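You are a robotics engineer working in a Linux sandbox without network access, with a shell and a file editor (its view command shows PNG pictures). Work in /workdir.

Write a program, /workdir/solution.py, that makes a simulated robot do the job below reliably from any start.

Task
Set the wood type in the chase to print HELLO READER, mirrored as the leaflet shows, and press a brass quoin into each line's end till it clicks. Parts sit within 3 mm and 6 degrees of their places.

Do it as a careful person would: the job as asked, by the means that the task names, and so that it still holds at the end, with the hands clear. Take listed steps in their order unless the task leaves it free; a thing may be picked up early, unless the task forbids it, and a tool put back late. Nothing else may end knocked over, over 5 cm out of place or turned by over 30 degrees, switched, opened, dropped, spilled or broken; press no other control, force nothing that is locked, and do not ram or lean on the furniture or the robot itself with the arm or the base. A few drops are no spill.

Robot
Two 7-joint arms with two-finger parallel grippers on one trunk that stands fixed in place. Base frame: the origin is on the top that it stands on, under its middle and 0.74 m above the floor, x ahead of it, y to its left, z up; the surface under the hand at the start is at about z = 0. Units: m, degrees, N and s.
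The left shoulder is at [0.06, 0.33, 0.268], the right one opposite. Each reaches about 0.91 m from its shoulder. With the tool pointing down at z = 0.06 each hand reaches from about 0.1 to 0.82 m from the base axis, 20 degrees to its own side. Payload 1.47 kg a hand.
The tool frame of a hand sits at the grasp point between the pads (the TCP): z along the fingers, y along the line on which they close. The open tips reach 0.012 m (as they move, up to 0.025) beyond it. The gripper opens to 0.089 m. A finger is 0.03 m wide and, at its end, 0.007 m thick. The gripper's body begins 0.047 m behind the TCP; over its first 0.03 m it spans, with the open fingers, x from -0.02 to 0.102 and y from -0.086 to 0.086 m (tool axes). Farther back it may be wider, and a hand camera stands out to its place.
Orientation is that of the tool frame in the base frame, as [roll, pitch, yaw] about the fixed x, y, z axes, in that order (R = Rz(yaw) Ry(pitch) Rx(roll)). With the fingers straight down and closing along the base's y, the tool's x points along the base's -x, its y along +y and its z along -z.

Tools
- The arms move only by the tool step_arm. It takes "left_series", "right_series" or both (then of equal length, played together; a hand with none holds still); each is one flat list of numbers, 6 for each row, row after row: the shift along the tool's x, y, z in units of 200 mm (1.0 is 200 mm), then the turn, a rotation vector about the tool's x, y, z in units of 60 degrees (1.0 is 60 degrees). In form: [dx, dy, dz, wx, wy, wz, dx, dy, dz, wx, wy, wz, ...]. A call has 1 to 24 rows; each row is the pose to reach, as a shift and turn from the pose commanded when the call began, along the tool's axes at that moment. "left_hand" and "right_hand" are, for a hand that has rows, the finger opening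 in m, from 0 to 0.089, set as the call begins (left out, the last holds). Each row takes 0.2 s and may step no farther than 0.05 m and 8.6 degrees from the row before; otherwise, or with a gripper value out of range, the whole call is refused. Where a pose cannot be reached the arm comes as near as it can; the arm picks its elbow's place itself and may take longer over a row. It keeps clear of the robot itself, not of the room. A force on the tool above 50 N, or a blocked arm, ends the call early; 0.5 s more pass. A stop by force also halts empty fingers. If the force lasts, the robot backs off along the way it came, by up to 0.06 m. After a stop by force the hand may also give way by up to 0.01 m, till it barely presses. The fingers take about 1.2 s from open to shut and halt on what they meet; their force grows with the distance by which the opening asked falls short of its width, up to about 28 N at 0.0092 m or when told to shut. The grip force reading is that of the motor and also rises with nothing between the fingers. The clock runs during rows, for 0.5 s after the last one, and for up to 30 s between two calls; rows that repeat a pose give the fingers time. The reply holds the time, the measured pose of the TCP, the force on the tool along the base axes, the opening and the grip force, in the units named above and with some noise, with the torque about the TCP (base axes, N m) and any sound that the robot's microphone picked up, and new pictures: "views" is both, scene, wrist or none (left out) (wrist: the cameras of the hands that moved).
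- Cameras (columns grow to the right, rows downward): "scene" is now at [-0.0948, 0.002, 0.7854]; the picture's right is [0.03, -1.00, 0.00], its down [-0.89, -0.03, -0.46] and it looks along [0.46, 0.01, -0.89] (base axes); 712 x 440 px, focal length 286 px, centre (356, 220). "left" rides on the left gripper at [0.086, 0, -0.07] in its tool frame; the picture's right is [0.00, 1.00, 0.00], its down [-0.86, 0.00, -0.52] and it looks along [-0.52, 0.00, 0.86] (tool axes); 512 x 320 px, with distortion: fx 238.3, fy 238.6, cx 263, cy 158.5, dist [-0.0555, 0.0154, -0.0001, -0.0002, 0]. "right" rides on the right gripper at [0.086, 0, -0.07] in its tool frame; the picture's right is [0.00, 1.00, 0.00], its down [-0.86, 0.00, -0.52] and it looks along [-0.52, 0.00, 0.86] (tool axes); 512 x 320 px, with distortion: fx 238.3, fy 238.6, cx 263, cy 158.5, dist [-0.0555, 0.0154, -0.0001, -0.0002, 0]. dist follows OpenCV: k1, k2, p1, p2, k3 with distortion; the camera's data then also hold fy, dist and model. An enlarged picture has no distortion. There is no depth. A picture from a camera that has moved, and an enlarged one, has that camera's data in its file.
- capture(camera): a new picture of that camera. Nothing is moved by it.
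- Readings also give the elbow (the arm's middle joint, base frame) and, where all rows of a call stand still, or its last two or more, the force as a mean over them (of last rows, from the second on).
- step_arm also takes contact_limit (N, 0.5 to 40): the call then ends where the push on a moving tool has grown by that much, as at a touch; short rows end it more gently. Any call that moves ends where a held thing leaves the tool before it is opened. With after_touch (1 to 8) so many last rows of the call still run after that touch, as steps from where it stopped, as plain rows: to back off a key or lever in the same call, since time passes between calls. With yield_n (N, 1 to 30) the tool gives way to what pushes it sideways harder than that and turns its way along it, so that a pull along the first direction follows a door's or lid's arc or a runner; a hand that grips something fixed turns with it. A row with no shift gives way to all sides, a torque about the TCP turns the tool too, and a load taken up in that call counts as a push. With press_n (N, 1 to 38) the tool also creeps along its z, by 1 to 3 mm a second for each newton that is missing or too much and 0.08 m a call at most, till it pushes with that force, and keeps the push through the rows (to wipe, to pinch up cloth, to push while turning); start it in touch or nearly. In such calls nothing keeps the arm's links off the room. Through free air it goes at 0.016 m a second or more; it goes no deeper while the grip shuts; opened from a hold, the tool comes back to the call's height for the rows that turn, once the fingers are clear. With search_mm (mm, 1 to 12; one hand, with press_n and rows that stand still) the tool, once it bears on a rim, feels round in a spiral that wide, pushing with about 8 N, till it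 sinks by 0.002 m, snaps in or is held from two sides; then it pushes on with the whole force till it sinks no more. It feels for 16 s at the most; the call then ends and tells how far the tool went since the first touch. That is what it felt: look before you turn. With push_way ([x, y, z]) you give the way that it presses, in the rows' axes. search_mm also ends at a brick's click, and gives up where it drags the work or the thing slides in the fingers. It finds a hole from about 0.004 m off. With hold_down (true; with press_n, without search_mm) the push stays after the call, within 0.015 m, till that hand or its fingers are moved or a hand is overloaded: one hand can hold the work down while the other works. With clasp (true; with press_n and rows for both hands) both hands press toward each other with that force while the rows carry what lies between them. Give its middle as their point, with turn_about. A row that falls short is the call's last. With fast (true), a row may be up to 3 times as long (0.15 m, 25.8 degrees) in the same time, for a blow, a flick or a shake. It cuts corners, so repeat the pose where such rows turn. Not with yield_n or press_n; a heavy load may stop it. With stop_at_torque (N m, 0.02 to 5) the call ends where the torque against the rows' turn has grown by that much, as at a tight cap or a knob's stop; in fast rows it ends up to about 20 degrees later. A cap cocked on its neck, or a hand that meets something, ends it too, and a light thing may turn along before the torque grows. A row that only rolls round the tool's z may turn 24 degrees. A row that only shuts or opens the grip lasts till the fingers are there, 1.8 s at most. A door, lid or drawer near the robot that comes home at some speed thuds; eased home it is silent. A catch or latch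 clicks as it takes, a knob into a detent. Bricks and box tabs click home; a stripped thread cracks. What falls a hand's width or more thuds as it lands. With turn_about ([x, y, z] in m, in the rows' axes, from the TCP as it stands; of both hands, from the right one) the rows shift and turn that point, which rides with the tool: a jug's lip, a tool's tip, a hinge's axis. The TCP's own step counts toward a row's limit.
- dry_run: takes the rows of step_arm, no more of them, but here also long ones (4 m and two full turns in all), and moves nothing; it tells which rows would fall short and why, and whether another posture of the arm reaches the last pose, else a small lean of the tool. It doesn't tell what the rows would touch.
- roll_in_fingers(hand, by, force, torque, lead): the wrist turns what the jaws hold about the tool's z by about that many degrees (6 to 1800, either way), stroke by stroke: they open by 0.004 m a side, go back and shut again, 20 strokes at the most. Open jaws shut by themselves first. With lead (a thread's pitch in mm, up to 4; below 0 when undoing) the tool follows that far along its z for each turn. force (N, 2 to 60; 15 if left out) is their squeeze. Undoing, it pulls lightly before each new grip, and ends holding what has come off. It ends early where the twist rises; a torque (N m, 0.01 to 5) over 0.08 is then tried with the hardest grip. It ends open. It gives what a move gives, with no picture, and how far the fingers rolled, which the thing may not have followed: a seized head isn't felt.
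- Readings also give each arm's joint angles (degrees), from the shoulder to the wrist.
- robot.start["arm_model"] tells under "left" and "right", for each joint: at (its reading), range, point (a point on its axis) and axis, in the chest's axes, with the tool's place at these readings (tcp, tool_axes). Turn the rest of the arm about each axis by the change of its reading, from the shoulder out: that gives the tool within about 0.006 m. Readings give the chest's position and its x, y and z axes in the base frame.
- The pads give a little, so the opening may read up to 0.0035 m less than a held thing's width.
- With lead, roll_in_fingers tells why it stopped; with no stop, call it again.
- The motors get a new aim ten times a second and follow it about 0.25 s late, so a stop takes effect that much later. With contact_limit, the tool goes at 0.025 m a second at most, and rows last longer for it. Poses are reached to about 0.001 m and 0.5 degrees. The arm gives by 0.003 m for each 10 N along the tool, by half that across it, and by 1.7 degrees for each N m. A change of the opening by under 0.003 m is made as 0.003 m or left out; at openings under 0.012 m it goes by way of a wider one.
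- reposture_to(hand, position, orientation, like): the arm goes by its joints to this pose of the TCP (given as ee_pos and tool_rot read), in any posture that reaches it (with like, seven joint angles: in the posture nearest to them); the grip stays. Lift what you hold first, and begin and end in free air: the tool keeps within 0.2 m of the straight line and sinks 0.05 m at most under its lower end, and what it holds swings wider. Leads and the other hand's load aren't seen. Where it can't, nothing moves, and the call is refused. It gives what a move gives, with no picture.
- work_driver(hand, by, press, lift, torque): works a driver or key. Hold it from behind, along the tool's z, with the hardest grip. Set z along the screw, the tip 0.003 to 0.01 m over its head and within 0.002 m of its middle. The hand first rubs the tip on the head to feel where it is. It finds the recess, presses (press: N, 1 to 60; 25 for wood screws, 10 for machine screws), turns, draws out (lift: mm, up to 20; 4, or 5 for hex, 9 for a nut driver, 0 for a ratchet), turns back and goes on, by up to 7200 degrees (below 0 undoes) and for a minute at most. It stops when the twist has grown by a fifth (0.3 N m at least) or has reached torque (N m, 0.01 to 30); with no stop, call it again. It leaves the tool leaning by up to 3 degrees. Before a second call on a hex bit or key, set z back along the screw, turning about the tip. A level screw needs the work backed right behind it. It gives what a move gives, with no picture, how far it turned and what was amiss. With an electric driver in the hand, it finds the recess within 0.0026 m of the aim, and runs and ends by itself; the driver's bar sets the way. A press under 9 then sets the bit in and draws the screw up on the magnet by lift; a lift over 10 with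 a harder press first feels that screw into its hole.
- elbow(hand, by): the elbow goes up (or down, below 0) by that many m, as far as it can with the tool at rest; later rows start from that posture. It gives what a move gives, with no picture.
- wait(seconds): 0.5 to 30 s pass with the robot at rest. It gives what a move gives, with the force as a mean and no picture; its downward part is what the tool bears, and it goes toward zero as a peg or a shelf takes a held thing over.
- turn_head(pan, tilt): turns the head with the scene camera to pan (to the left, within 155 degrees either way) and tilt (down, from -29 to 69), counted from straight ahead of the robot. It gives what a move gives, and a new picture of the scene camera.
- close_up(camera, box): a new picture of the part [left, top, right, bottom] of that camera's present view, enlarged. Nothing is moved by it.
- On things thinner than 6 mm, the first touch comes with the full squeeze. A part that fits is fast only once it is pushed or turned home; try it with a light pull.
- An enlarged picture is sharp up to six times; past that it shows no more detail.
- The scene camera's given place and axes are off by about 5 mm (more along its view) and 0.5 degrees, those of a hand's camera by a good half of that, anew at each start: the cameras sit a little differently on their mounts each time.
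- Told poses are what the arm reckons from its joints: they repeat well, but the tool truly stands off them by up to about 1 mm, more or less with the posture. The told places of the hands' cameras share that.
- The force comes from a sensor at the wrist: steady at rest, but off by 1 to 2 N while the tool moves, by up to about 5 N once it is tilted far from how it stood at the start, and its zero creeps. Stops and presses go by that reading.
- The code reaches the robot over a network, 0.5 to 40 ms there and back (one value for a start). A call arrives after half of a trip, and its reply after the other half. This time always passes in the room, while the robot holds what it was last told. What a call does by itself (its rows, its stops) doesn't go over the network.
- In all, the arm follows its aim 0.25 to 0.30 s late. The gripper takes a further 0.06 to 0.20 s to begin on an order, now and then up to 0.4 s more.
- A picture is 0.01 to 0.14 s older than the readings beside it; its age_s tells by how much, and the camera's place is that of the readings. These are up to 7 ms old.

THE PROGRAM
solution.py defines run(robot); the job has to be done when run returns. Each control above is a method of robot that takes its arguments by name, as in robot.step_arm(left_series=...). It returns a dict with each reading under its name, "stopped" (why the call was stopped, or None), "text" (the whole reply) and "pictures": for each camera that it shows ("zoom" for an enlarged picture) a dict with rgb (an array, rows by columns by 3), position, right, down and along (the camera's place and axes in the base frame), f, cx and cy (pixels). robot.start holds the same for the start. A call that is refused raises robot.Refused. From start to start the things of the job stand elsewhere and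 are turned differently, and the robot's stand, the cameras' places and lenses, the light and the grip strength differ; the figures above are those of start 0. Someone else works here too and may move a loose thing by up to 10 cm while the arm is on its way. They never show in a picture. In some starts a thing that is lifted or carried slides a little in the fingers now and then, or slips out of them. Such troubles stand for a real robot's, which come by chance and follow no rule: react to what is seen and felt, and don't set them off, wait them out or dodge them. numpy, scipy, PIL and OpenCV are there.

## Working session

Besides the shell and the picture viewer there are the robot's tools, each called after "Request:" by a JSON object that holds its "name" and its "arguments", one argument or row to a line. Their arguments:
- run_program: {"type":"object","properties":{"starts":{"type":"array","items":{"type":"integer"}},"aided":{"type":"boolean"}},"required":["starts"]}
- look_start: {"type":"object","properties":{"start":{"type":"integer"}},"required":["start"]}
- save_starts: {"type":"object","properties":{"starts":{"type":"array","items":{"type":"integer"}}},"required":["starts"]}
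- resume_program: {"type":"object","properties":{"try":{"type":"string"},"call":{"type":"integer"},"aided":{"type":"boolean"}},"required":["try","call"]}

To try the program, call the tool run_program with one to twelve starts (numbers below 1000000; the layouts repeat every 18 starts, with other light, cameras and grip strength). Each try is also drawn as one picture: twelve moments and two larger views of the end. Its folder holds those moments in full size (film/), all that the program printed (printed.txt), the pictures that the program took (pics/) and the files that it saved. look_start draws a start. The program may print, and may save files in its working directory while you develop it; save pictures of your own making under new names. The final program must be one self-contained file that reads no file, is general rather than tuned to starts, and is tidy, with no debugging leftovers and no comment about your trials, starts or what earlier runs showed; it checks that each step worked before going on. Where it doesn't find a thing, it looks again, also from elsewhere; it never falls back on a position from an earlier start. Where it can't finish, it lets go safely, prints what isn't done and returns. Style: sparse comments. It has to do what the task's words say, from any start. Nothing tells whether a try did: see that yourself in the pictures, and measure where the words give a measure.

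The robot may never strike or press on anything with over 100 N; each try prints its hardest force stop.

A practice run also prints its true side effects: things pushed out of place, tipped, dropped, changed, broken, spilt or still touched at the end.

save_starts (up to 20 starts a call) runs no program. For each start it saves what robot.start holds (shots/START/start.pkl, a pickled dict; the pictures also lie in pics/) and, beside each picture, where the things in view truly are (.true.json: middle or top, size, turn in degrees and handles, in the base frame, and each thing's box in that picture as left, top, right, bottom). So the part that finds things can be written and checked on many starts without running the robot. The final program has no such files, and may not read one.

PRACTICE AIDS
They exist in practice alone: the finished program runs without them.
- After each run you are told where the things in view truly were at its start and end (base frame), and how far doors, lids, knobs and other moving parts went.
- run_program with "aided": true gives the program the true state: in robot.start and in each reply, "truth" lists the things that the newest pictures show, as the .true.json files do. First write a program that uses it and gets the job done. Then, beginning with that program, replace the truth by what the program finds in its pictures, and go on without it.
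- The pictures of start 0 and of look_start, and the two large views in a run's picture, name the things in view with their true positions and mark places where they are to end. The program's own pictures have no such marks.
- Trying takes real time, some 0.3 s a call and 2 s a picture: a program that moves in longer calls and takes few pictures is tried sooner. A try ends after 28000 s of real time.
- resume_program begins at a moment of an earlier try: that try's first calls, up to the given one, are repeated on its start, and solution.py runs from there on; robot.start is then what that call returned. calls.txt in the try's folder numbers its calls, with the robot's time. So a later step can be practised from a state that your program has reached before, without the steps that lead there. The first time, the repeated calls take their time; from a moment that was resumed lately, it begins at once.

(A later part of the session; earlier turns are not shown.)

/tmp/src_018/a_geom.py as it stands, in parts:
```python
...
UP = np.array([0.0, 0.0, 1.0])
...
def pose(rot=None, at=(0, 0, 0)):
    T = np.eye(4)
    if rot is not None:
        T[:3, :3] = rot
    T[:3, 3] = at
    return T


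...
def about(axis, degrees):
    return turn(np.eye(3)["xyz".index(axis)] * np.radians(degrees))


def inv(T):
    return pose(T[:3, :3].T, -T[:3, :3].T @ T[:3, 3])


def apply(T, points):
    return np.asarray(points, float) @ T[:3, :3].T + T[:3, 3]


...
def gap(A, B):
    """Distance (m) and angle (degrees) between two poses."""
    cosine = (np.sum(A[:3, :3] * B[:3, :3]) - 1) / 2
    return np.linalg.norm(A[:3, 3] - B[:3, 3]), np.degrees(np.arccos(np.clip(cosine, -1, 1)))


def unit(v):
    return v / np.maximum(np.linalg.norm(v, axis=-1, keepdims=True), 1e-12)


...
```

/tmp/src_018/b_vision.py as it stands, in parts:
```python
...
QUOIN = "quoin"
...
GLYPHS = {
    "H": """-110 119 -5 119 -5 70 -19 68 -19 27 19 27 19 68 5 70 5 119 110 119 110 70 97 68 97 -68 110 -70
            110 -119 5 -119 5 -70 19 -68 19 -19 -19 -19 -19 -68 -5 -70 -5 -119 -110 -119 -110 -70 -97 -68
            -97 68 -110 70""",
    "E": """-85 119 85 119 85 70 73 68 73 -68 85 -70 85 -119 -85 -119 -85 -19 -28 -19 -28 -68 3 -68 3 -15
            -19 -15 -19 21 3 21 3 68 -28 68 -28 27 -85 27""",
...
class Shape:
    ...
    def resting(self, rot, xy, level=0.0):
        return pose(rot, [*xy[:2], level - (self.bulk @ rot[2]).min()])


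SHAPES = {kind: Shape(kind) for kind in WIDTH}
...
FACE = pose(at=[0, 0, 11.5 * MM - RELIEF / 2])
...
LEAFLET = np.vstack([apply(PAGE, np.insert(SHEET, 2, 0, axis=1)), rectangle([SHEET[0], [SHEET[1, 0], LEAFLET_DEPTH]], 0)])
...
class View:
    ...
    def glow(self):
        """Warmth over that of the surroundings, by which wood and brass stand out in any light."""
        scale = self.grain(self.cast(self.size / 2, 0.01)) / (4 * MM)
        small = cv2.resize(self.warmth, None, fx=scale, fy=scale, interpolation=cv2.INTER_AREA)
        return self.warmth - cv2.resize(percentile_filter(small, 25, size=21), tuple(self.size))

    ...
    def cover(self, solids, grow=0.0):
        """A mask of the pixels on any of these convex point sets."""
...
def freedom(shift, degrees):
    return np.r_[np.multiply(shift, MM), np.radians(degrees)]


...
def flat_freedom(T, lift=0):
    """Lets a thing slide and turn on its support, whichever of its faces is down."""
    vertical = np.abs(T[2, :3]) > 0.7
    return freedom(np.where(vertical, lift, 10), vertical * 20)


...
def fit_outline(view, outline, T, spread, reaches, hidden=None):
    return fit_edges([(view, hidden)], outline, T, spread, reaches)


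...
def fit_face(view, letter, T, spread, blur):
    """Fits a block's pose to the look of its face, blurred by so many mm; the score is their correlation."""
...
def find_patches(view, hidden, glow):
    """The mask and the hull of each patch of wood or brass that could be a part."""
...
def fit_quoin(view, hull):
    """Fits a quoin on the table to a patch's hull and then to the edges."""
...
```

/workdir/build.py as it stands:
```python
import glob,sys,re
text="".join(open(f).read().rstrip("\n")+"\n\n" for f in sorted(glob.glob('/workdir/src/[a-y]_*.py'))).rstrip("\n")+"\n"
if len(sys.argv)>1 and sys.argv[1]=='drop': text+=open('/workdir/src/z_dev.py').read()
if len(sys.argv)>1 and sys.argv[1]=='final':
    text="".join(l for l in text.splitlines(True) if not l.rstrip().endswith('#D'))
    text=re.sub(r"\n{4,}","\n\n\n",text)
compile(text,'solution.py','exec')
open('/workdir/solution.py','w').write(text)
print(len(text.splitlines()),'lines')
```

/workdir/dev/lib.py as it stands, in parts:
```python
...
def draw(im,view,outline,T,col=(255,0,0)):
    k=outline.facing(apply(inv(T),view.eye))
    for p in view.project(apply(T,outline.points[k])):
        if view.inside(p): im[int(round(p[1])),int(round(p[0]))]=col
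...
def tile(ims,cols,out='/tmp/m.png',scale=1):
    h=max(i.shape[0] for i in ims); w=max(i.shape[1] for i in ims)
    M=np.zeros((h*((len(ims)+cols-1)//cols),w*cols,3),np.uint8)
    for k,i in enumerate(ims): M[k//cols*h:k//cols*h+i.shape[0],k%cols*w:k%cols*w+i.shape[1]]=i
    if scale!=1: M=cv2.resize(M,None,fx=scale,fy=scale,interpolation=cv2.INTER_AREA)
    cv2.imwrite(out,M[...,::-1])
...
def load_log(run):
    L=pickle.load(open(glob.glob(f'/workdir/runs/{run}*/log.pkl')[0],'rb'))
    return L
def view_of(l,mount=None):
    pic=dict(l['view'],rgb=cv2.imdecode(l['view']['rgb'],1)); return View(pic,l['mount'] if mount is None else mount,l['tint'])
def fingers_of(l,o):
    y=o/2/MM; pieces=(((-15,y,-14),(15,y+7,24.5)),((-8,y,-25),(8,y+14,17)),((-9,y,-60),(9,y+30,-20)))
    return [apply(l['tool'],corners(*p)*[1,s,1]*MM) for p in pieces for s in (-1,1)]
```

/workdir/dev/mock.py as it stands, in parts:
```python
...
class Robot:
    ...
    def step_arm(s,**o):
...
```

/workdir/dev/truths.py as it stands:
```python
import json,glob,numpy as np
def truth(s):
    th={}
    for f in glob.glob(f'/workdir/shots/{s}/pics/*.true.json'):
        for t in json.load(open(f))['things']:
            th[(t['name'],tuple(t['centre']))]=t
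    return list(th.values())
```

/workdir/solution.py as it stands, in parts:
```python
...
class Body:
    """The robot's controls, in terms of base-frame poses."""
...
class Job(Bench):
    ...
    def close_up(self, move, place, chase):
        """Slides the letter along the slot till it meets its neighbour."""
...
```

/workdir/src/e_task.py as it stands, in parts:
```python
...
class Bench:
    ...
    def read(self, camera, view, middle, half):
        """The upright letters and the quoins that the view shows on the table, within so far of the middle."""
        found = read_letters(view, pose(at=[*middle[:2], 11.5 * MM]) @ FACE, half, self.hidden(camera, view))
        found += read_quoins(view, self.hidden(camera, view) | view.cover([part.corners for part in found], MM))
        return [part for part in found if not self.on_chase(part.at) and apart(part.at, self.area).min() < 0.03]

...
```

View /tmp/m.png

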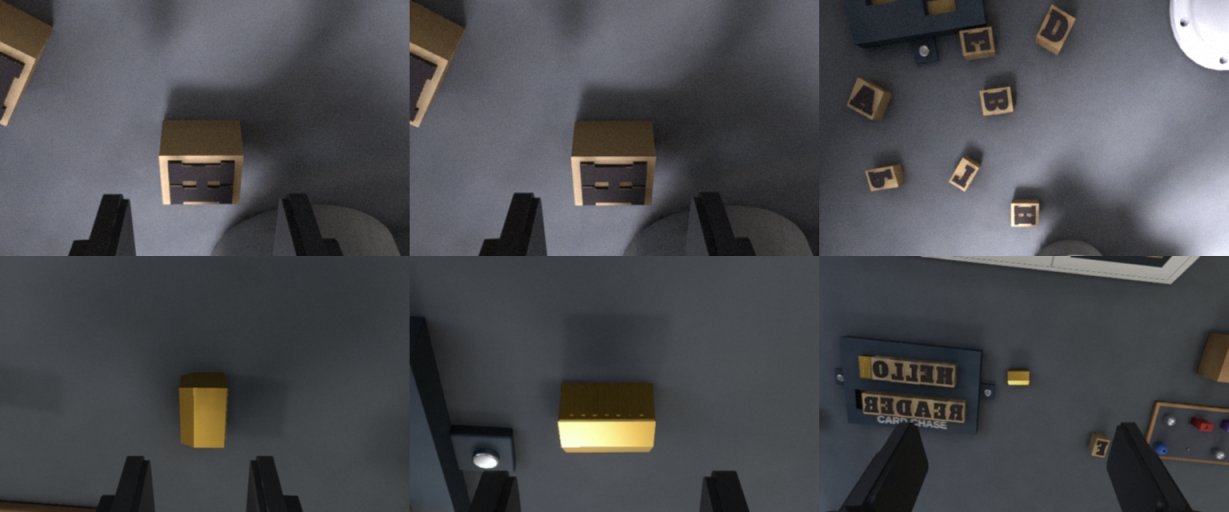

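```bash
cd /workdir/dev; python - <<'E'
from lib import *
L=load_log('018_start142'); l=L[216]; v=view_of(l)
T=SHAPES['H'].resting(about('z',127),(0.095,-0.037))
print('sight',unit(apply(inv(T@FACE),v.eye)))
for k in GLYPHS:
  sp=freedom((5,5,0),(0,0,15)); a=fit_face(v,k,T,sp,1.0); b=fit_face(v,k,a.T,sp,0.45); print(k,'%.3f %.3f'%(a.score,b.score),(inv(T)@b.T)[:3,3]*1000,end='; ')
hid=v.cover(fingers_of(l,0.042))
T2,share=fit_outline(v,SHAPES['H'].outline,T,flat_freedom(T),(4,2.5,1.5,1),hid); print('\noutline',(inv(T)@T2)[:3,3]*1000,gap(T,T2)[1],share)
L=load_log('018_start129'); l=L[72]; v=view_of(l); hid=v.cover(fingers_of(l,0.042))
for m,h in find_patches(v,hid,0.22):
    r,g,b=v.rgb[m].mean(0); q=fit_quoin(v,h); print(m.sum(),r,g,b,q.score,q.at,q.T[2,:3])
foot=about('z',-129)[:,0]; T=SHAPES[QUOIN].resting(np.array([UP,np.cross(-foot,UP),-foot]).T,(0.479,-0.27))
T2,share=fit_outline(v,SHAPES[QUOIN].outline,T,flat_freedom(T),(4,2.5,1.5,1),hid); print('outline',(inv(T)@T2)[:3,3]*1000,gap(T,T2)[1],share)
im=v.rgb.astype(np.uint8).copy(); draw(im,v,SHAPES[QUOIN].outline,T2)
g=np.clip(v.glow*300,0,255).astype(np.uint8); tile([im,np.dstack([g]*3)],2)
print(v.rgb[215,245],v.rgb[180,245],v.glow[215,245],v.glow[180,245])
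E
```

```text
sight [-0.72 -0.02  0.69]
H 0.825 0.820 [ 0.04 -0.59  0.  ]; E 0.675 0.633 [ 1.78 -0.33  0.  ]; L 0.424 0.425 [ 2.67 -0.16  0.  ]; O 0.626 0.544 [0.28 0.8  0.  ]; R 0.774 0.677 [-0.62  0.03  0.  ]; A 0.623 0.580 [-0.12 -0.32  0.  ]; D 0.670 0.640 [ 0.21 -0.04  0.  ]; F 0.581 0.597 [ 2.81 -0.3   0.  ]; B 0.739 0.632 [0.89 0.17 0.  ]; P 0.611 0.553 [1.6  0.28 0.  ]; 
outline [-0.14 -1.02  0.  ] 0.061875574535093375 0.771736874100225
9804 129.04906 115.092415 68.77662 0.8985991692899413 [ 0.48 -0.27  0.01] [-1.  0.  0.]
outline [ 0.    0.36 -2.07] 0.13833586432039513 0.9288849231938747
[250. 242. 154.] [45. 35. 12.] 0.275969 0.4664797
```

View /tmp/m.png

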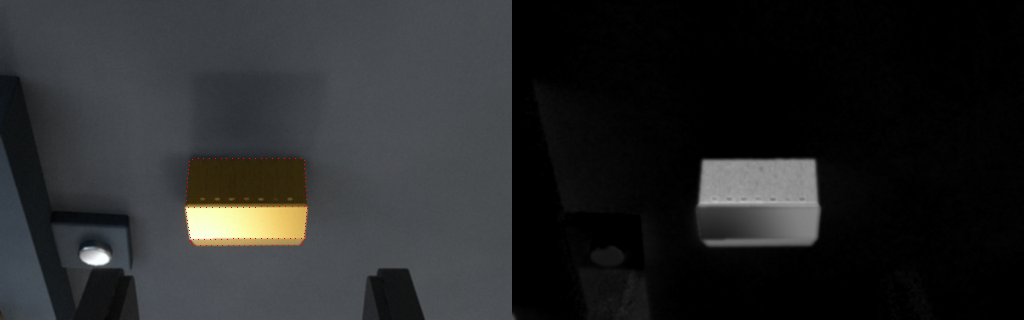

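```bash
cd /workdir/dev; grep "leaflet\|mount" ../runs/018_start129/trace.txt | cut -c1-140; python - <<'E'
from lib import *
import re
tr=open('../runs/018_start129/trace.txt').read()
f=lambda m: pose(about('z',float(m[3])),np.array(m[:3],float)/1000)
chase=f(re.findall(r'mount right \((\S+) (\S+) (\S+) y(\S+)\)',tr)[-1]); leaf=chase@f(re.findall(r'leaflet \((\S+) (\S+) (\S+) y(\S+)\)',tr)[-1])
L=load_log('018_start129'); l=L[72]; v=view_of(l)
print(apply(inv(v.camera),apply(leaf,LEAFLET)))
m=v.cover([apply(leaf,LEAFLET)]); print(m.mean())
im=v.rgb.astype(np.uint8).copy(); im[m,0]=255; tile([im],1)
E
```

```text
[38 p4 t17] leaflet (126.0 170.0 0.0 y-0.0) 1.1003438
[65 p7 t50] mount left (351.6 -184.9 0.0 y-45.3) [ 1.4 -2.1  2.1] [ 5.9  2.  -0.9] 0.188
[80 p10 t68] mount right (351.4 -185.8 0.0 y-45.0) [1.3 0.6 1.2] [ 0.4  5.2 -0.7] 0.211
[88 p11 t74] scene mount (350.0 -186.4 -3.1 y-45.5) 0.847 [ 0.3 -1.1  0.6] [ 2.  -2.2 -4. ]
[106 p11 t74] leaflet (126.0 170.0 0.0 y-0.0) 1.1738936
[[-0.22 -0.1   0.04]
 [ 0.2  -0.08  0.08]
 [ 0.22  0.02 -0.2 ]
 [-0.21 -0.   -0.24]
 [-0.22 -0.11  0.04]
 [ 0.2  -0.08  0.08]
 [ 0.22 -0.2  -0.07]
 [-0.2  -0.23 -0.11]]
1.0
```

```bash
cd /workdir/runs/018_start131; ls . film; awk '$0 ~ /4[4-7][0-9]\.[0-9] s/' calls.txt | cut -c1-220 | head -40; head -3 calls.txt | cut -c1-200
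```

```text
.:
calls.txt
film
film.png
log.pkl
pics
printed.txt
solution.py
trace.txt

film:
00_0s.png
01_34s.png
02_60s.png
03_97s.png
04_125s.png
05_158s.png
06_203s.png
07_255s.png
08_319s.png
09_417s.png
10_519s.png
11_617s.png
296 441.0 s step_arm
297 441.0 s close_up
298 444.1 s step_arm
299 445.4 s step_arm
300 446.5 s step_arm
301 447.4 s dry_run
302 452.8 s step_arm
303 454.1 s step_arm
304 455.9 s step_arm
305 456.6 s step_arm
306 457.2 s dry_run
307 462.6 s step_arm
308 466.6 s step_arm
309 468.4 s step_arm
310 469.1 s step_arm
311 469.2 s dry_run
312 472.1 s step_arm
313 474.0 s step_arm
314 474.8 s step_arm
315 479.9 s step_arm
1 1.8 s step_arm
2 3.1 s step_arm
3 3.1 s dry_run
```

View /workdir/runs/018_start131/film.png

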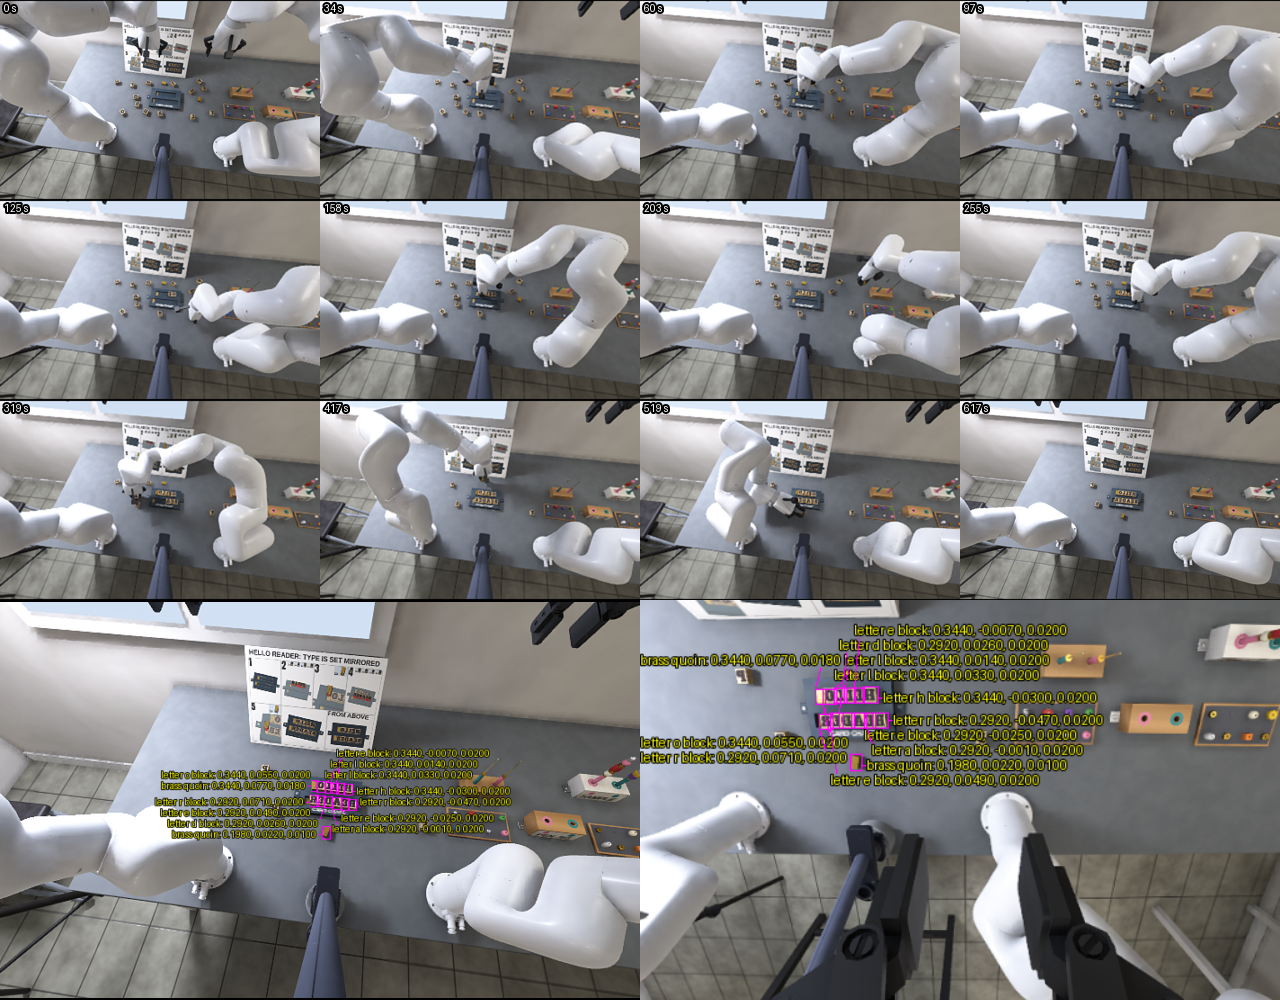

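```bash
cd /workdir; python build.py; cat >> solution.py <<'E'

def run(robot):
    body = Body(robot) if "arm_model" in robot.start else None
    s = robot.start
    print({k: s[k] for k in s if k.startswith("left_")})
    robot.capture(camera="left")
    rot = Rotation.from_euler("xyz", s["left_tool_rot"], degrees=True).as_matrix()
    print(rot)
    rows = []
    for i in range(1, 8): rows += [*(rot.T @ (-UP * 0.0058 * i) / 0.2), 0, 0, 0]
    r = robot.step_arm(left_series=[float(v) for v in rows], contact_limit=3, views="both")
    print(r["text"])
    robot.close_up(camera="scene", box=[200, 100, 450, 260])
E
```

```text
1942 lines
```

Request:
{"name": "resume_program", "arguments": {
  "try": "018_start131",
  "call": 303
}}

```text
start 131: the program ran to its end; ended at 456 s after 3 calls; force stops 0; side effects: type quoin0 is still touched; picture: runs/019_start131/film.png
truly, at the start (base frame, m): letter h block middle [0.211, 0.126, 0.012], turned 70.0 degrees; letter e block middle [0.389, -0.143, 0.012], turned -140.0 degrees; letter l block middle [0.43, -0.02, 0.012], turned 140.0 degrees; letter l block middle [0.213, -0.151, 0.012], turned -83.0 degrees; letter o block middle [0.192, 0.262, 0.012], turned -48.0 degrees; letter r block middle [0.209, 0.04, 0.012], turned -70.0 degrees; letter e block middle [0.397, 0.35, 0.012], turned -151.0 degrees; letter a block middle [0.472, -0.19, 0.012], turned 152.0 degrees; letter d block middle [0.301, 0.205, 0.012], turned -167.0 degrees; letter e block middle [0.419, -0.222, 0.012], turned -77.0 degrees; letter r block middle [0.416, 0.143, 0.012], turned 172.0 degrees; brass quoin middle [0.43, 0.042, 0.008], turned 170.0 degrees; brass quoin middle [0.339, -0.194, 0.008], turned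 72.0 degrees; type leaflet middle [0.593, 0.112, 0.133], turned -91.0 degrees; letter p block middle [0.387, 0.245, 0.012], turned -89.0 degrees; letter b block middle [0.253, 0.185, 0.012], turned -90.0 degrees
truly, at the end (base frame, m): letter h block middle [0.344, -0.03, 0.02], turned 90.0 degrees; letter e block middle [0.292, -0.025, 0.02], turned -90.0 degrees; letter l block middle [0.344, 0.033, 0.02], turned -90.0 degrees; letter l block middle [0.344, 0.014, 0.02], turned -90.0 degrees; letter o block middle [0.344, 0.055, 0.02], turned 90.0 degrees; letter r block middle [0.292, -0.047, 0.02], turned -90.0 degrees; letter e block middle [0.292, 0.049, 0.02], turned -90.0 degrees; letter a block middle [0.292, -0.001, 0.02], turned -90.0 degrees; letter d block middle [0.292, 0.026, 0.02], turned -90.0 degrees; letter e block middle [0.344, -0.007, 0.02], turned -90.0 degrees; letter r block middle [0.292, 0.071, 0.02], turned -90.0 degrees; brass quoin middle [0.438, 0.052, 0.01], turned -103.0 degrees; brass quoin middle [0.344, 0.077, 0.018], turned 90.0 degrees; type leaflet middle [0.593, 0.112, 0.133], turned -91.0 degrees; letter p block middle [0.387, 0.245, 0.012], turned -89.0 degrees; letter b block middle [0.253, 0.185, 0.012], turned -90.0 degrees
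{'left_ee_pos': [0.4339, 0.0327, 0.0606], 'left_tool_rot': [179.4, -62.0, 78.0], 'left_contact_force': [-0.9, -1.2, -1.4], 'left_ft_torque': [0.17, -0.08, -0.07], 'left_opening': 0.03, 'left_gripper_force': 24.3, 'left_joint angles': [68.5, 50.3, -14.4, 85.7, -30.4, 92.5, 144.6], 'left_elbow': [0.167, 0.0948, 0.416]}
[[ 0.09760863  0.97617161  0.19380801]
 [ 0.45921248 -0.21694428  0.86142851]
 [ 0.88294759  0.0049162  -0.46944582]]
time_s: 456.4
left_ee_pos: [0.4335, 0.0332, 0.0258]
left_tool_rot: [179.5, -62.0, 77.9]
left_contact_force: [-1.0, -0.9, 0.3]
left_ft_torque: [0.31, -0.05, -0.03]
left_opening: 0.03
left_gripper_force: 25.2
left_joint angles: [68.0, 54.6, -14.0, 84.4, -29.8, 90.1, 146.1]
left_elbow: [0.172, 0.086, 0.3959]
right_ee_pos: [0.2703, -0.2416, 0.5987]
right_tool_rot: [-179.7, -12.2, 0.1]
right_contact_force: [0.2, -0.1, 0.0]
right_ft_torque: [0.01, 0.06, -0.02]
right_opening: 0.0379
right_gripper_force: 0.1
right_joint angles: [62.9, -32.7, -11.4, 80.2, -18.7, 122.8, 41.2]
right_elbow: [0.0171, -0.4369, 0.542]
left joints allow a turn about the tool's z of: [340.0, -60.0]
chest position: [0.0002, -0.0001, 0.268]
chest axes: [[1.0, 0.0, 0.0], [0.0, 1.0, 0.0], [0.0, 0.0, 1.0]]
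head pan, tilt: [7.2, 62.9]
stopped in row 7 (left hand): the force on the tool changed by as much as was asked; the commanded pose now lies on the row's line, as far along as the tool got
```

```bash
cd /workdir; cat > solution.py <<'E'
def run(robot):
    print(robot.start["text"])
    robot.capture(camera="left")
E
```

```text
(no output)
```

Request:
{"name": "resume_program", "arguments": {
  "try": "018_start131",
  "call": 304
}}

```text
start 131: the program ran to its end; ended at 456 s after 1 calls; force stops 0; side effects: type quoin0 is still touched; picture: runs/020_start131/film.png
truly, at the start (base frame, m): letter h block middle [0.211, 0.126, 0.012], turned 70.0 degrees; letter e block middle [0.389, -0.143, 0.012], turned -140.0 degrees; letter l block middle [0.43, -0.02, 0.012], turned 140.0 degrees; letter l block middle [0.213, -0.151, 0.012], turned -83.0 degrees; letter o block middle [0.192, 0.262, 0.012], turned -48.0 degrees; letter r block middle [0.209, 0.04, 0.012], turned -70.0 degrees; letter e block middle [0.397, 0.35, 0.012], turned -151.0 degrees; letter a block middle [0.472, -0.19, 0.012], turned 152.0 degrees; letter d block middle [0.301, 0.205, 0.012], turned -167.0 degrees; letter e block middle [0.419, -0.222, 0.012], turned -77.0 degrees; letter r block middle [0.416, 0.143, 0.012], turned 172.0 degrees; brass quoin middle [0.43, 0.042, 0.008], turned 170.0 degrees; brass quoin middle [0.339, -0.194, 0.008], turned 72.0 degrees; type leaflet middle [0.593, 0.112, 0.133], turned -91.0 degrees; letter p block middle [0.387, 0.245, 0.012], turned -89.0 degrees; letter b block middle [0.253, 0.185, 0.012], turned -90.0 degrees
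truly, at the end (base frame, m): letter h block middle [0.344, -0.03, 0.02], turned 90.0 degrees; letter e block middle [0.292, -0.025, 0.02], turned -90.0 degrees; letter l block middle [0.344, 0.033, 0.02], turned -90.0 degrees; letter l block middle [0.344, 0.014, 0.02], turned -90.0 degrees; letter o block middle [0.344, 0.055, 0.02], turned 90.0 degrees; letter r block middle [0.292, -0.047, 0.02], turned -90.0 degrees; letter e block middle [0.292, 0.049, 0.02], turned -90.0 degrees; letter a block middle [0.292, -0.001, 0.02], turned -90.0 degrees; letter d block middle [0.292, 0.026, 0.02], turned -90.0 degrees; letter e block middle [0.344, -0.007, 0.02], turned -90.0 degrees; letter r block middle [0.292, 0.071, 0.02], turned -90.0 degrees; brass quoin middle [0.438, 0.051, 0.011], turned -102.0 degrees; brass quoin middle [0.344, 0.077, 0.018], turned 90.0 degrees; type leaflet middle [0.593, 0.112, 0.133], turned -91.0 degrees; letter p block middle [0.387, 0.245, 0.012], turned -89.0 degrees; letter b block middle [0.253, 0.185, 0.012], turned -90.0 degrees
time_s: 456.4
left_ee_pos: [0.4341, 0.0329, 0.0264]
left_tool_rot: [179.5, -62.0, 77.9]
left_contact_force: [-1.3, -1.1, -0.4]
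left_ft_torque: [0.28, -0.08, -0.08]
left_opening: 0.03
left_gripper_force: 24.3
left_joint angles: [68.0, 54.5, -14.0, 84.3, -29.8, 90.2, 146.0]
left_elbow: [0.172, 0.0858, 0.397]
right_ee_pos: [0.2703, -0.2416, 0.5987]
right_tool_rot: [-179.7, -12.2, 0.1]
right_contact_force: [0.1, -0.1, 0.2]
right_ft_torque: [0.01, 0.05, -0.01]
right_opening: 0.0379
right_gripper_force: 0.0
right_joint angles: [62.9, -32.7, -11.4, 80.2, -18.7, 122.8, 41.2]
right_elbow: [0.0171, -0.4369, 0.542]
left joints allow a turn about the tool's z of: [340.0, -60.0]
chest position: [0.0002, -0.0001, 0.268]
chest axes: [[1.0, 0.0, 0.0], [0.0, 1.0, 0.0], [0.0, 0.0, 1.0]]
head pan, tilt: [7.2, 62.9]
stopped in row 7 (left hand): the force on the tool changed by as much as was asked; the commanded pose now lies on the row's line, as far along as the tool got
```

Request:
{"name": "resume_program", "arguments": {
  "try": "018_start131",
  "call": 305
}}

```text
start 131: the program ran to its end; ended at 457 s after 1 calls; force stops 0; side effects: type quoin0 is still touched; picture: runs/021_start131/film.png
truly, at the start (base frame, m): letter h block middle [0.211, 0.126, 0.012], turned 70.0 degrees; letter e block middle [0.389, -0.143, 0.012], turned -140.0 degrees; letter l block middle [0.43, -0.02, 0.012], turned 140.0 degrees; letter l block middle [0.213, -0.151, 0.012], turned -83.0 degrees; letter o block middle [0.192, 0.262, 0.012], turned -48.0 degrees; letter r block middle [0.209, 0.04, 0.012], turned -70.0 degrees; letter e block middle [0.397, 0.35, 0.012], turned -151.0 degrees; letter a block middle [0.472, -0.19, 0.012], turned 152.0 degrees; letter d block middle [0.301, 0.205, 0.012], turned -167.0 degrees; letter e block middle [0.419, -0.222, 0.012], turned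 -77.0 degrees; letter r block middle [0.416, 0.143, 0.012], turned 172.0 degrees; brass quoin middle [0.43, 0.042, 0.008], turned 170.0 degrees; brass quoin middle [0.339, -0.194, 0.008], turned 72.0 degrees; type leaflet middle [0.593, 0.112, 0.133], turned -91.0 degrees; letter p block middle [0.387, 0.245, 0.012], turned -89.0 degrees; letter b block middle [0.253, 0.185, 0.012], turned -90.0 degrees
truly, at the end (base frame, m): letter h block middle [0.344, -0.03, 0.02], turned 90.0 degrees; letter e block middle [0.292, -0.025, 0.02], turned -90.0 degrees; letter l block middle [0.344, 0.033, 0.02], turned -90.0 degrees; letter l block middle [0.344, 0.014, 0.02], turned -90.0 degrees; letter o block middle [0.344, 0.055, 0.02], turned 90.0 degrees; letter r block middle [0.292, -0.047, 0.02], turned -90.0 degrees; letter e block middle [0.292, 0.049, 0.02], turned -90.0 degrees; letter a block middle [0.292, -0.001, 0.02], turned -90.0 degrees; letter d block middle [0.292, 0.026, 0.02], turned -90.0 degrees; letter e block middle [0.344, -0.007, 0.02], turned -90.0 degrees; letter r block middle [0.292, 0.071, 0.02], turned -90.0 degrees; brass quoin middle [0.437, 0.05, 0.033], turned -103.0 degrees; brass quoin middle [0.344, 0.077, 0.018], turned 90.0 degrees; type leaflet middle [0.593, 0.112, 0.133], turned -91.0 degrees; letter p block middle [0.387, 0.245, 0.012], turned -89.0 degrees; letter b block middle [0.253, 0.185, 0.012], turned -90.0 degrees
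time_s: 457.1
left_ee_pos: [0.4337, 0.0319, 0.0484]
left_tool_rot: [-179.5, -62.2, 76.9]
left_contact_force: [-0.9, -1.3, -2.1]
left_ft_torque: [0.28, -0.1, -0.08]
left_opening: 0.03
left_gripper_force: 24.3
left_joint angles: [68.4, 52.1, -14.3, 84.8, -30.1, 92.0, 144.6]
left_elbow: [0.169, 0.0908, 0.408]
right_ee_pos: [0.2704, -0.2416, 0.5987]
right_tool_rot: [-179.7, -12.2, 0.1]
right_contact_force: [0.3, 0.0, 0.2]
right_ft_torque: [0.0, 0.08, -0.02]
right_opening: 0.0379
right_gripper_force: 0.0
right_joint angles: [62.9, -32.7, -11.4, 80.2, -18.7, 122.8, 41.2]
right_elbow: [0.0171, -0.4369, 0.542]
left joints allow a turn about the tool's z of: [340.0, -60.0]
chest position: [0.0002, -0.0001, 0.268]
chest axes: [[1.0, 0.0, 0.0], [0.0, 1.0, 0.0], [0.0, 0.0, 1.0]]
head pan, tilt: [7.2, 62.9]
```

```bash
cd /workdir; tail -4 runs/020_start131/calls.txt; tail -4 runs/021_start131/calls.txt; ls runs/021_start131/pics | tail -3; python - <<'E'
import cv2,glob,numpy as np
a=cv2.imread('/workdir/runs/018_start131/film/10_519s.png'); print(a.shape)
h,w=a.shape[:2]; c=cv2.resize(a[int(h*.4):int(h*.7),int(w*.35):int(w*.65)],None,fx=3,fy=3,interpolation=cv2.INTER_CUBIC)
b=cv2.imread(sorted(glob.glob('/workdir/runs/020_start131/pics/*left.png'))[-1])
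M=np.zeros((max(c.shape[0],b.shape[0]),c.shape[1]+b.shape[1],3),np.uint8); M[:c.shape[0],:c.shape[1]]=c; M[:b.shape[0],c.shape[1]:]=b; cv2.imwrite('/tmp/m.png',M)
E
```

```text
302 452.8 s step_arm
303 454.1 s step_arm
304 456.4 s step_arm
305 456.4 s capture
303 454.1 s step_arm
304 456.4 s step_arm
305 457.1 s step_arm
306 457.1 s capture
347_left.json
347_left.png
(400, 640, 3)
```

View /tmp/m.png

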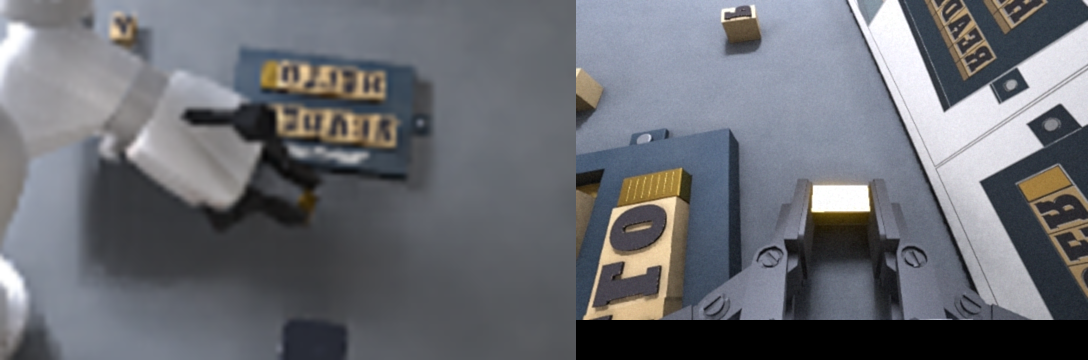

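```bash
cd /workdir; grep -n -B3 -m2 "reposture" runs/018_start47/calls.txt | tail -12; awk '$2>252 && $2<261' runs/018_start47/calls.txt; grep "parts\|STOP\|TROUBLE\|TUMBLED" runs/018_start128/trace.txt | cut -c1-330; python - <<'E'
import json,glob
for f in glob.glob('/workdir/shots/2/*.true.json')[:1]+glob.glob('/workdir/shots/2/pics/*.true.json')[:0]: print(f)
E
cd dev; python - <<'E'
from lib import *
print([(t['name'],t['centre']) for t in truth(2) if ' b ' in t['name'] or ' p ' in t['name'] or ' f ' in t['name']])
E
```

```text
137-137 212.1 s close_up
138-138 242.2 s dry_run
139-139 244.3 s step_arm
140:140 248.0 s reposture_to
144 252.9 s step_arm
145 254.3 s step_arm
146 255.8 s step_arm
147 256.6 s dry_run
148 258.6 s step_arm
149 258.7 s dry_run
150 260.1 s step_arm
151 260.2 s dry_run
[137 p31 t75] parts A0.99(330,-454) E0.97(372,-71) E0.98(390,-286) R0.97(450,-107) H0.97(135,-206) P0.98(170,95) D0.97(240,91) B0.98(118,-42) R0.97(210,-228) q0.92(222,-331) L0.99(411,-32) E0.89(69,134) F0.98(437,-364) q0.90(360,5) O0.97(189,1) L0.98(309,-374) 243
[325 p51 t263]   STOP stopped in row 6 (right hand): the held thing left the tool; the commanded pose is now the measured one [0.1 0.1 0.1]
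[325 p51 t263] TROUBLE stopped on the way: stopped in row 6 (right hand): the held thing left the tool; the commanded pose is now the measured one
[498 p73 t416]   STOP stopped in row 15 (left hand): the held thing left the tool; the commanded pose is now the measured one [ 0.2  0.5 -0.5]
[498 p73 t416] TROUBLE stopped on the way: stopped in row 15 (left hand): the held thing left the tool; the commanded pose is now the measured one
[('letter f block', [0.437, -0.362, 0.012])]
```

View /workdir/runs/018_start128/film.png

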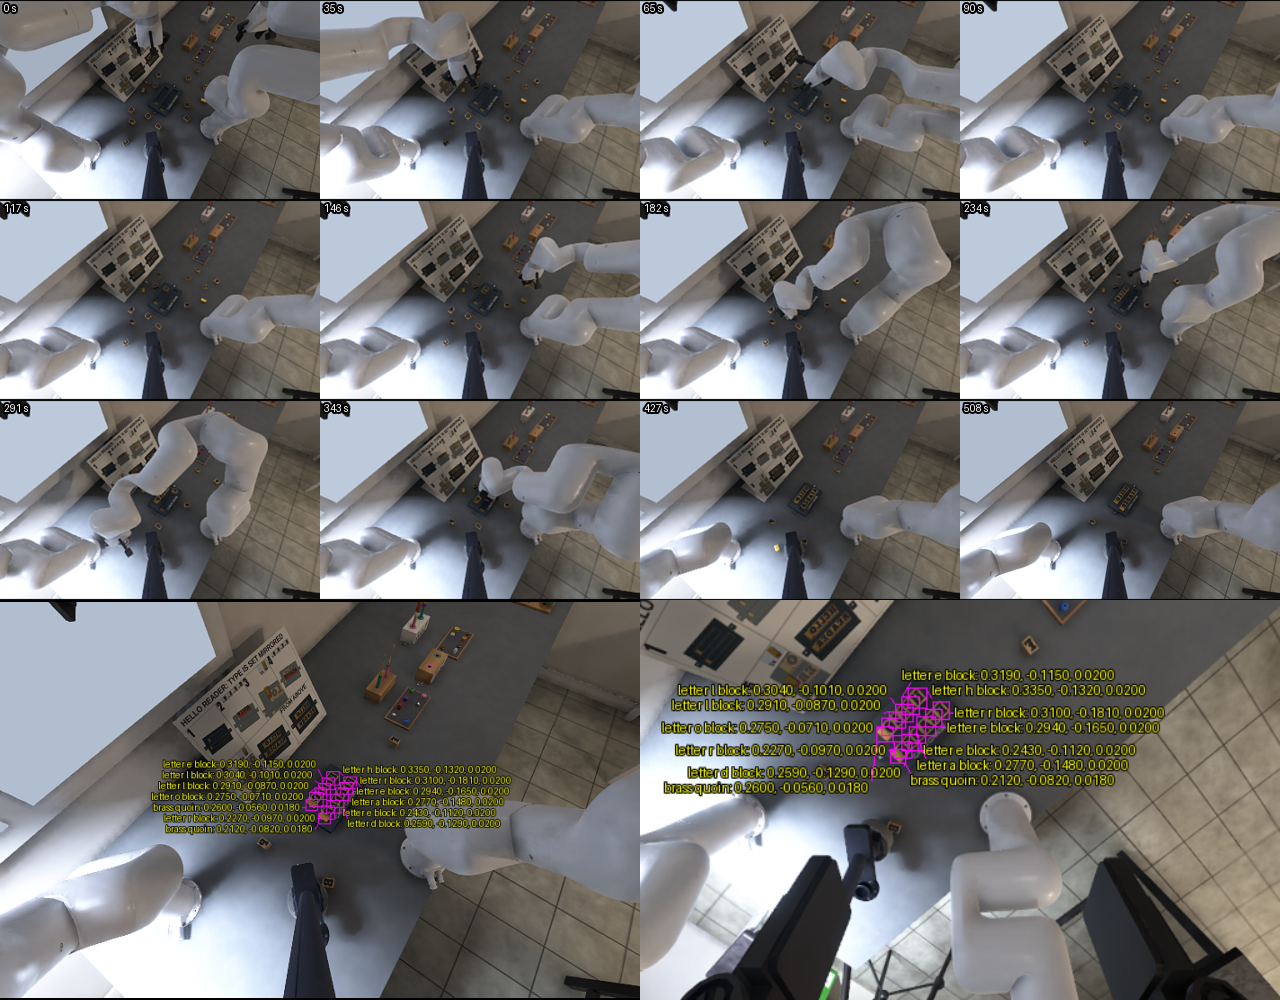

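```bash
cd /workdir/runs/018_start128; grep -n "B0\.\|B1\." trace.txt | sed 's/\(\[[^]]*\]\).*\(B[01]\.[0-9]*([^)]*)\).*/\1 \2/' ; awk '/t25[0-9]\]/{f=1} f' trace.txt | head -32 | cut -c1-220
```

```text
36:[112 p13 t75] B0.97(119,-42)
39:[118 p16 t75] B0.97(119,-42)
42:[122 p19 t75] B0.96(118,-42)
45:[127 p22 t75] B0.98(118,-42)
51:[134 p28 t75] B0.96(121,-44)
55:[137 p31 t75] B0.98(118,-42)
243:[511 p80 t425] B0.93(35,-56)
244:[513 p81 t425] B0.96(35,-56)
255:[523 p92 t425] B0.97(37,-58)
256:[524 p93 t425] B0.89(37,-58)
[312 p50 t250] touch -0.200 [-0.1 -0.5  1.2] True
[314 p50 t252] press 12 -0.300 [-4.6 -5.6 15.6] True
[316 p50 t253] MOVE the R of READER right direct (455.9 -108.4 36.5 y-9.6) lean 0 0.042 [-6.2  0.  25. ]
[318 p50 t256]   travel r 6 [ -9.  12.  39. 130. -12.  40.  47.] [-2.  0.  2.  0. -1. -0.  1.] 
[318 p51 t256] hover R0.935(448.7,-106.9,11.5)
[318 p51 t256]   off 1.244 0.259 12.000
[321 p51 t260] grip 29.900 25.900 [-0.2 -0.3  0.6] 0.726
[325 p51 t263]   STOP stopped in row 6 (right hand): the held thing left the tool; the commanded pose is now the measured one [0.1 0.1 0.1]
[325 p51 t263]   travel r 23 [-16.   6.  46. 139.  -7.  37.  14.] [  19.  -27.  -12.   25.   27.   -2. -130.] stopped in row 6 (right hand): the held thing left the tool; the commanded pose is now the measured one
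[325 p51 t263] TROUBLE stopped on the way: stopped in row 6 (right hand): the held thing left the tool; the commanded pose is now the measured one
[326 p51 t264] missing Counter({'R': 1}) [ 0.4 -0.1  0.1]
[328 p51 t266]   travel r 5 [-12. -20.  39. 133.  15.  48.  -2.] [-3. -1.  2. -0.  2.  0. -1.] 
[328 p52 t266] scan right R0.97(430,-113) E0.97(372,-71) q0.79(359,7) patches 
[329 p53 t266] scan right R0.97(431,-114) R0.97(210,-229) E0.95(372,-72) q0.78(359,7) patches 
[329 p53 t266] MOVE the R of READER right direct (436.5 -115.4 36.5 y-16.6) lean 0 0.042 [-6.2 -0.  25. ]
[331 p53 t269]   travel r 6 [-20.  10.  49. 135. -12.  39.  55.] [-4.  1.  4.  0. -2.  0.  1.] 
[332 p54 t269] hover R0.948(430.0,-112.9,11.5)
[332 p54 t269]   off 0.961 0.287 12.000
[335 p54 t273] grip 29.900 24.700 [-0.2 -0.4  0.6] 0.547
[344 p54 t280]   travel r 24 [   0.  -21.   37.  163.   21.   36. -117.] [-0. -0.  0.  0.  1.  0. -1.] 
[345 p55 t280] held [-2.   0.1  0. ] 0.000 0.620
[345 p55 t280] slot [ 1.9 -0.2 -0.4] 0.948 -0.293
[348 p55 t283] insert [0. 0. 0.] -0.200 [ 0.  -0.4  1. ] True
[350 p55 t285] slide [ 2.3 -0.2  0. ] [-2.5  1.3  1.1] False
[353 p56 t287] placed the R of READER (-0.5 -0.4 0.0 y-0.2) 0.960
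[353 p56 t287] MOVE the E of READER right direct (75.9 137.1 36.5 y-153.6) lean 0 0.042 [-7.5  0.  25. ]
[355 p56 t290]   travel r 11 [ 32.  22.  57. 126. -26.  45. -99.] [-2.  1.  3.  0. -2.  0.  1.] 
[356 p57 t290] hover E0.886(66.1,135.9,11.5)
[356 p57 t290]   off 3.797 1.027 12.000
[360 p57 t295] grip 29.900 24.700 [-0.2 -0.1  0.6] 1.561
[373 p57 t305]   travel r 38 [ -8. -28.  52. 163.  35.  40.  58.] [ 0.  0. -0.  0. -0. -0. -0.] 
[373 p58 t305] held [-1.3  1.1  0. ] 0.000 0.730
```

```bash
cd /workdir/runs/018_start128; awk '/t29[0-9]\]/{f=1} f' trace.txt | grep -v "held\|slot\|insert\|slide\|placed\|  off" | head -60 | cut -c1-170; python - <<'E'
import cv2,glob,numpy as np
fs=sorted(glob.glob('film/*.png'))[6:12]
ims=[cv2.resize(cv2.imread(f)[180:360,220:440],None,fx=2,fy=2,interpolation=cv2.INTER_CUBIC) for f in fs]
for i,f in zip(ims,fs): cv2.putText(i,f,(5,15),0,0.5,(0,255,0))
cv2.imwrite('/tmp/m.png',np.vstack([np.hstack(ims[:3]),np.hstack(ims[3:])]))
E
```

```text
[355 p56 t290]   travel r 11 [ 32.  22.  57. 126. -26.  45. -99.] [-2.  1.  3.  0. -2.  0.  1.] 
[356 p57 t290] hover E0.886(66.1,135.9,11.5)
[360 p57 t295] grip 29.900 24.700 [-0.2 -0.1  0.6] 1.561
[373 p57 t305]   travel r 38 [ -8. -28.  52. 163.  35.  40.  58.] [ 0.  0. -0.  0. -0. -0. -0.] 
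[382 p59 t312] MOVE the A of READER right direct (326.2 -456.0 36.5 y25.3) lean 0 0.042 [-4.4  0.  25. ]
[384 p59 t315]   travel r 11 [-23. -19.  -2. 163.  -2.  37. -49.] [-1.  0.  1.  0.  1. -0. -1.] 
[385 p60 t315] hover A0.967(330.7,-455.8,11.5)
[388 p60 t319] grip 29.900 25.300 [-0.3 -0.3  0.9] 0.847
[394 p60 t324]   travel r 13 [ -5. -28.  52. 163.  36.  40.  61.] [ 2.  1. -2.  0. -2. -1.  2.] 
[403 p62 t331] MOVE the D of READER right direct (235.8 87.5 36.5 y41.1) lean 0 0.042 [-5.4 -0.  25. ]
[406 p62 t334]   travel r 13 [  6.  21.  62. 130. -27.  44.  46.] [-2. -0.  2.  1. -1. -0.  0.] 
[406 p63 t334] hover D0.967(241.0,90.3,11.5)
[410 p63 t338] grip 29.900 25.100 [-0.2 -0.2  0.7] 0.582
[417 p63 t343]   travel r 15 [ -1. -30.  55. 164.  39.  41.  64.] [-0. -0.  0. -0. -0.  0.  0.] 
[432 p65 t355] MOVE the E of READER right direct (365.9 -71.9 36.5 y10.7) lean 0 0.036 [-5.5  0.  25. ]
[433 p65 t358]   travel r 8 [-14.   2.  54. 142.  -2.  37.  31.] [-2. -0.  2.  0.  0. -0. -0.] 
[434 p66 t358] hover E0.928(371.3,-71.0,11.5)
[437 p66 t362] grip 29.900 25.100 [-0.1 -0.2  0.5] 1.125
[441 p66 t366]   travel r 10 [  1. -31.  58. 163.  40.  43.  68.] [ 1.  1. -1.  0. -1. -1.  1.] 
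[451 p68 t373] MOVE the R of READER left direct (203.9 -227.2 36.5 y-9.8) lean 0 0.042 [-6.2  0.  25. ]
[453 p68 t377]   travel r 13 [ 10. -31.   7.  81.   1. 119.  17.] [ 0. -0.  0. -0. -0.  0.  0.] 
[457 p68 t383]   travel l 18 [ 52.  32.  27. 101. -18.  51.  78.] [ 0. -0. -0.  0.  0. -0. -0.] 
[458 p69 t383] hover R0.958(208.6,-229.7,11.5)
[461 p69 t387] grip 29.900 25.200 [0.6 0.  0.5] 0.693
[466 p69 t390]   travel l 8 [ 33.  13.  36. 132. -12.  38.  33.] [-1.  0.  1. -0. -0.  0. -0.] 
[476 p71 t399]   travel l 3 [ 31.   1.  36. 126.  -9.  39.  28.] [-0.  0.  0. -0. -0.  0.  0.] 
[480 p72 t399] MOVE the quoin of READER left staging (355.8 -6.5 29.7 y-111.5) lean -20 0.042 [-21.7  -0.   12.4]
[484 p72 t405]   travel l 11 [ 29.  21.  31. 118. -31.  60. -33.] [ 0.  0. -0. -0.  0. -0. -0.] 
[485 p73 t405] hover q0.927(358.4,8.7,8.0)
[488 p73 t409] grip 29.900 26.200 [0.3 0.1 0.7] 0.705
[498 p73 t416]   heard thud
[499 p73 t417] missing Counter({'quoin': 1}) [0.3 0.  0.2]
[500 p73 t418]   travel l 2 [  27.  -14.   19.  127.   19.   74. -120.] [ 0. -0. -0.  0. -0. -0. -0.] 
[501 p74 t418] scan left P0.97(171,95) patches 
[502 p75 t418] scan left  patches 
[505 p75 t424]   travel l 23 [-20. -35.  17.  80.  13. 121.   2.] [-1. -0. -0.  0.  0. -0. -0.] 
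[507 p76 t425] scan scene  patches 
[508 p77 t425] scan scene P0.98(172,95) patches (36,-51) (37,85)
[509 p78 t425] scan scene q0.84(32,85) patches (36,-51)
[510 p79 t425] scan scene F0.98(436,-361) patches (579,-426)
[511 p80 t425] scan scene B0.93(35,-56) patches 
[513 p81 t425] scan scene B0.96(35,-56) patches 
[513 p82 t425] scan left  patches 
[514 p83 t425] scan left P0.95(169,95) q0.86(29,84) patches 
[516 p84 t425] scan left q0.86(29,84) patches 
[517 p85 t425] scan left F0.98(437,-358) patches (506,-384)
[518 p86 t425] scan left  patches 
[518 p87 t425] scan left  patches 
[519 p88 t425] scan right  patches 
[520 p89 t425] scan right P0.97(174,92) q0.85(33,83) patches 
[522 p90 t425] scan right q0.86(33,83) patches 
[523 p91 t425] scan right F0.98(437,-364) patches 
[523 p92 t425] scan right B0.97(37,-58) patches 
[524 p93 t425] scan right B0.89(37,-58) patches 
[525 p94 t425] scan right F0.98(437,-364) patches (510,-428)
[525 p95 t425] scan right  patches 
[529 p95 t425] MOVE the quoin of READER right staging (27.8 88.2 28.2 y103.7) lean -10 0.042 [-20.2   0.   -4.3]
[534 p95 t438]   travel r 17 [ 42.  21.  55. 126. -23.  54.   9.] [-3.  2.  4. -0. -3.  1.  2.] 
[535 p96 t438] hover q0.818(30.6,85.0,8.0)
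[539 p96 t442] grip 29.900 25.500 [ 0.  -0.2  0.7] 0.955
```

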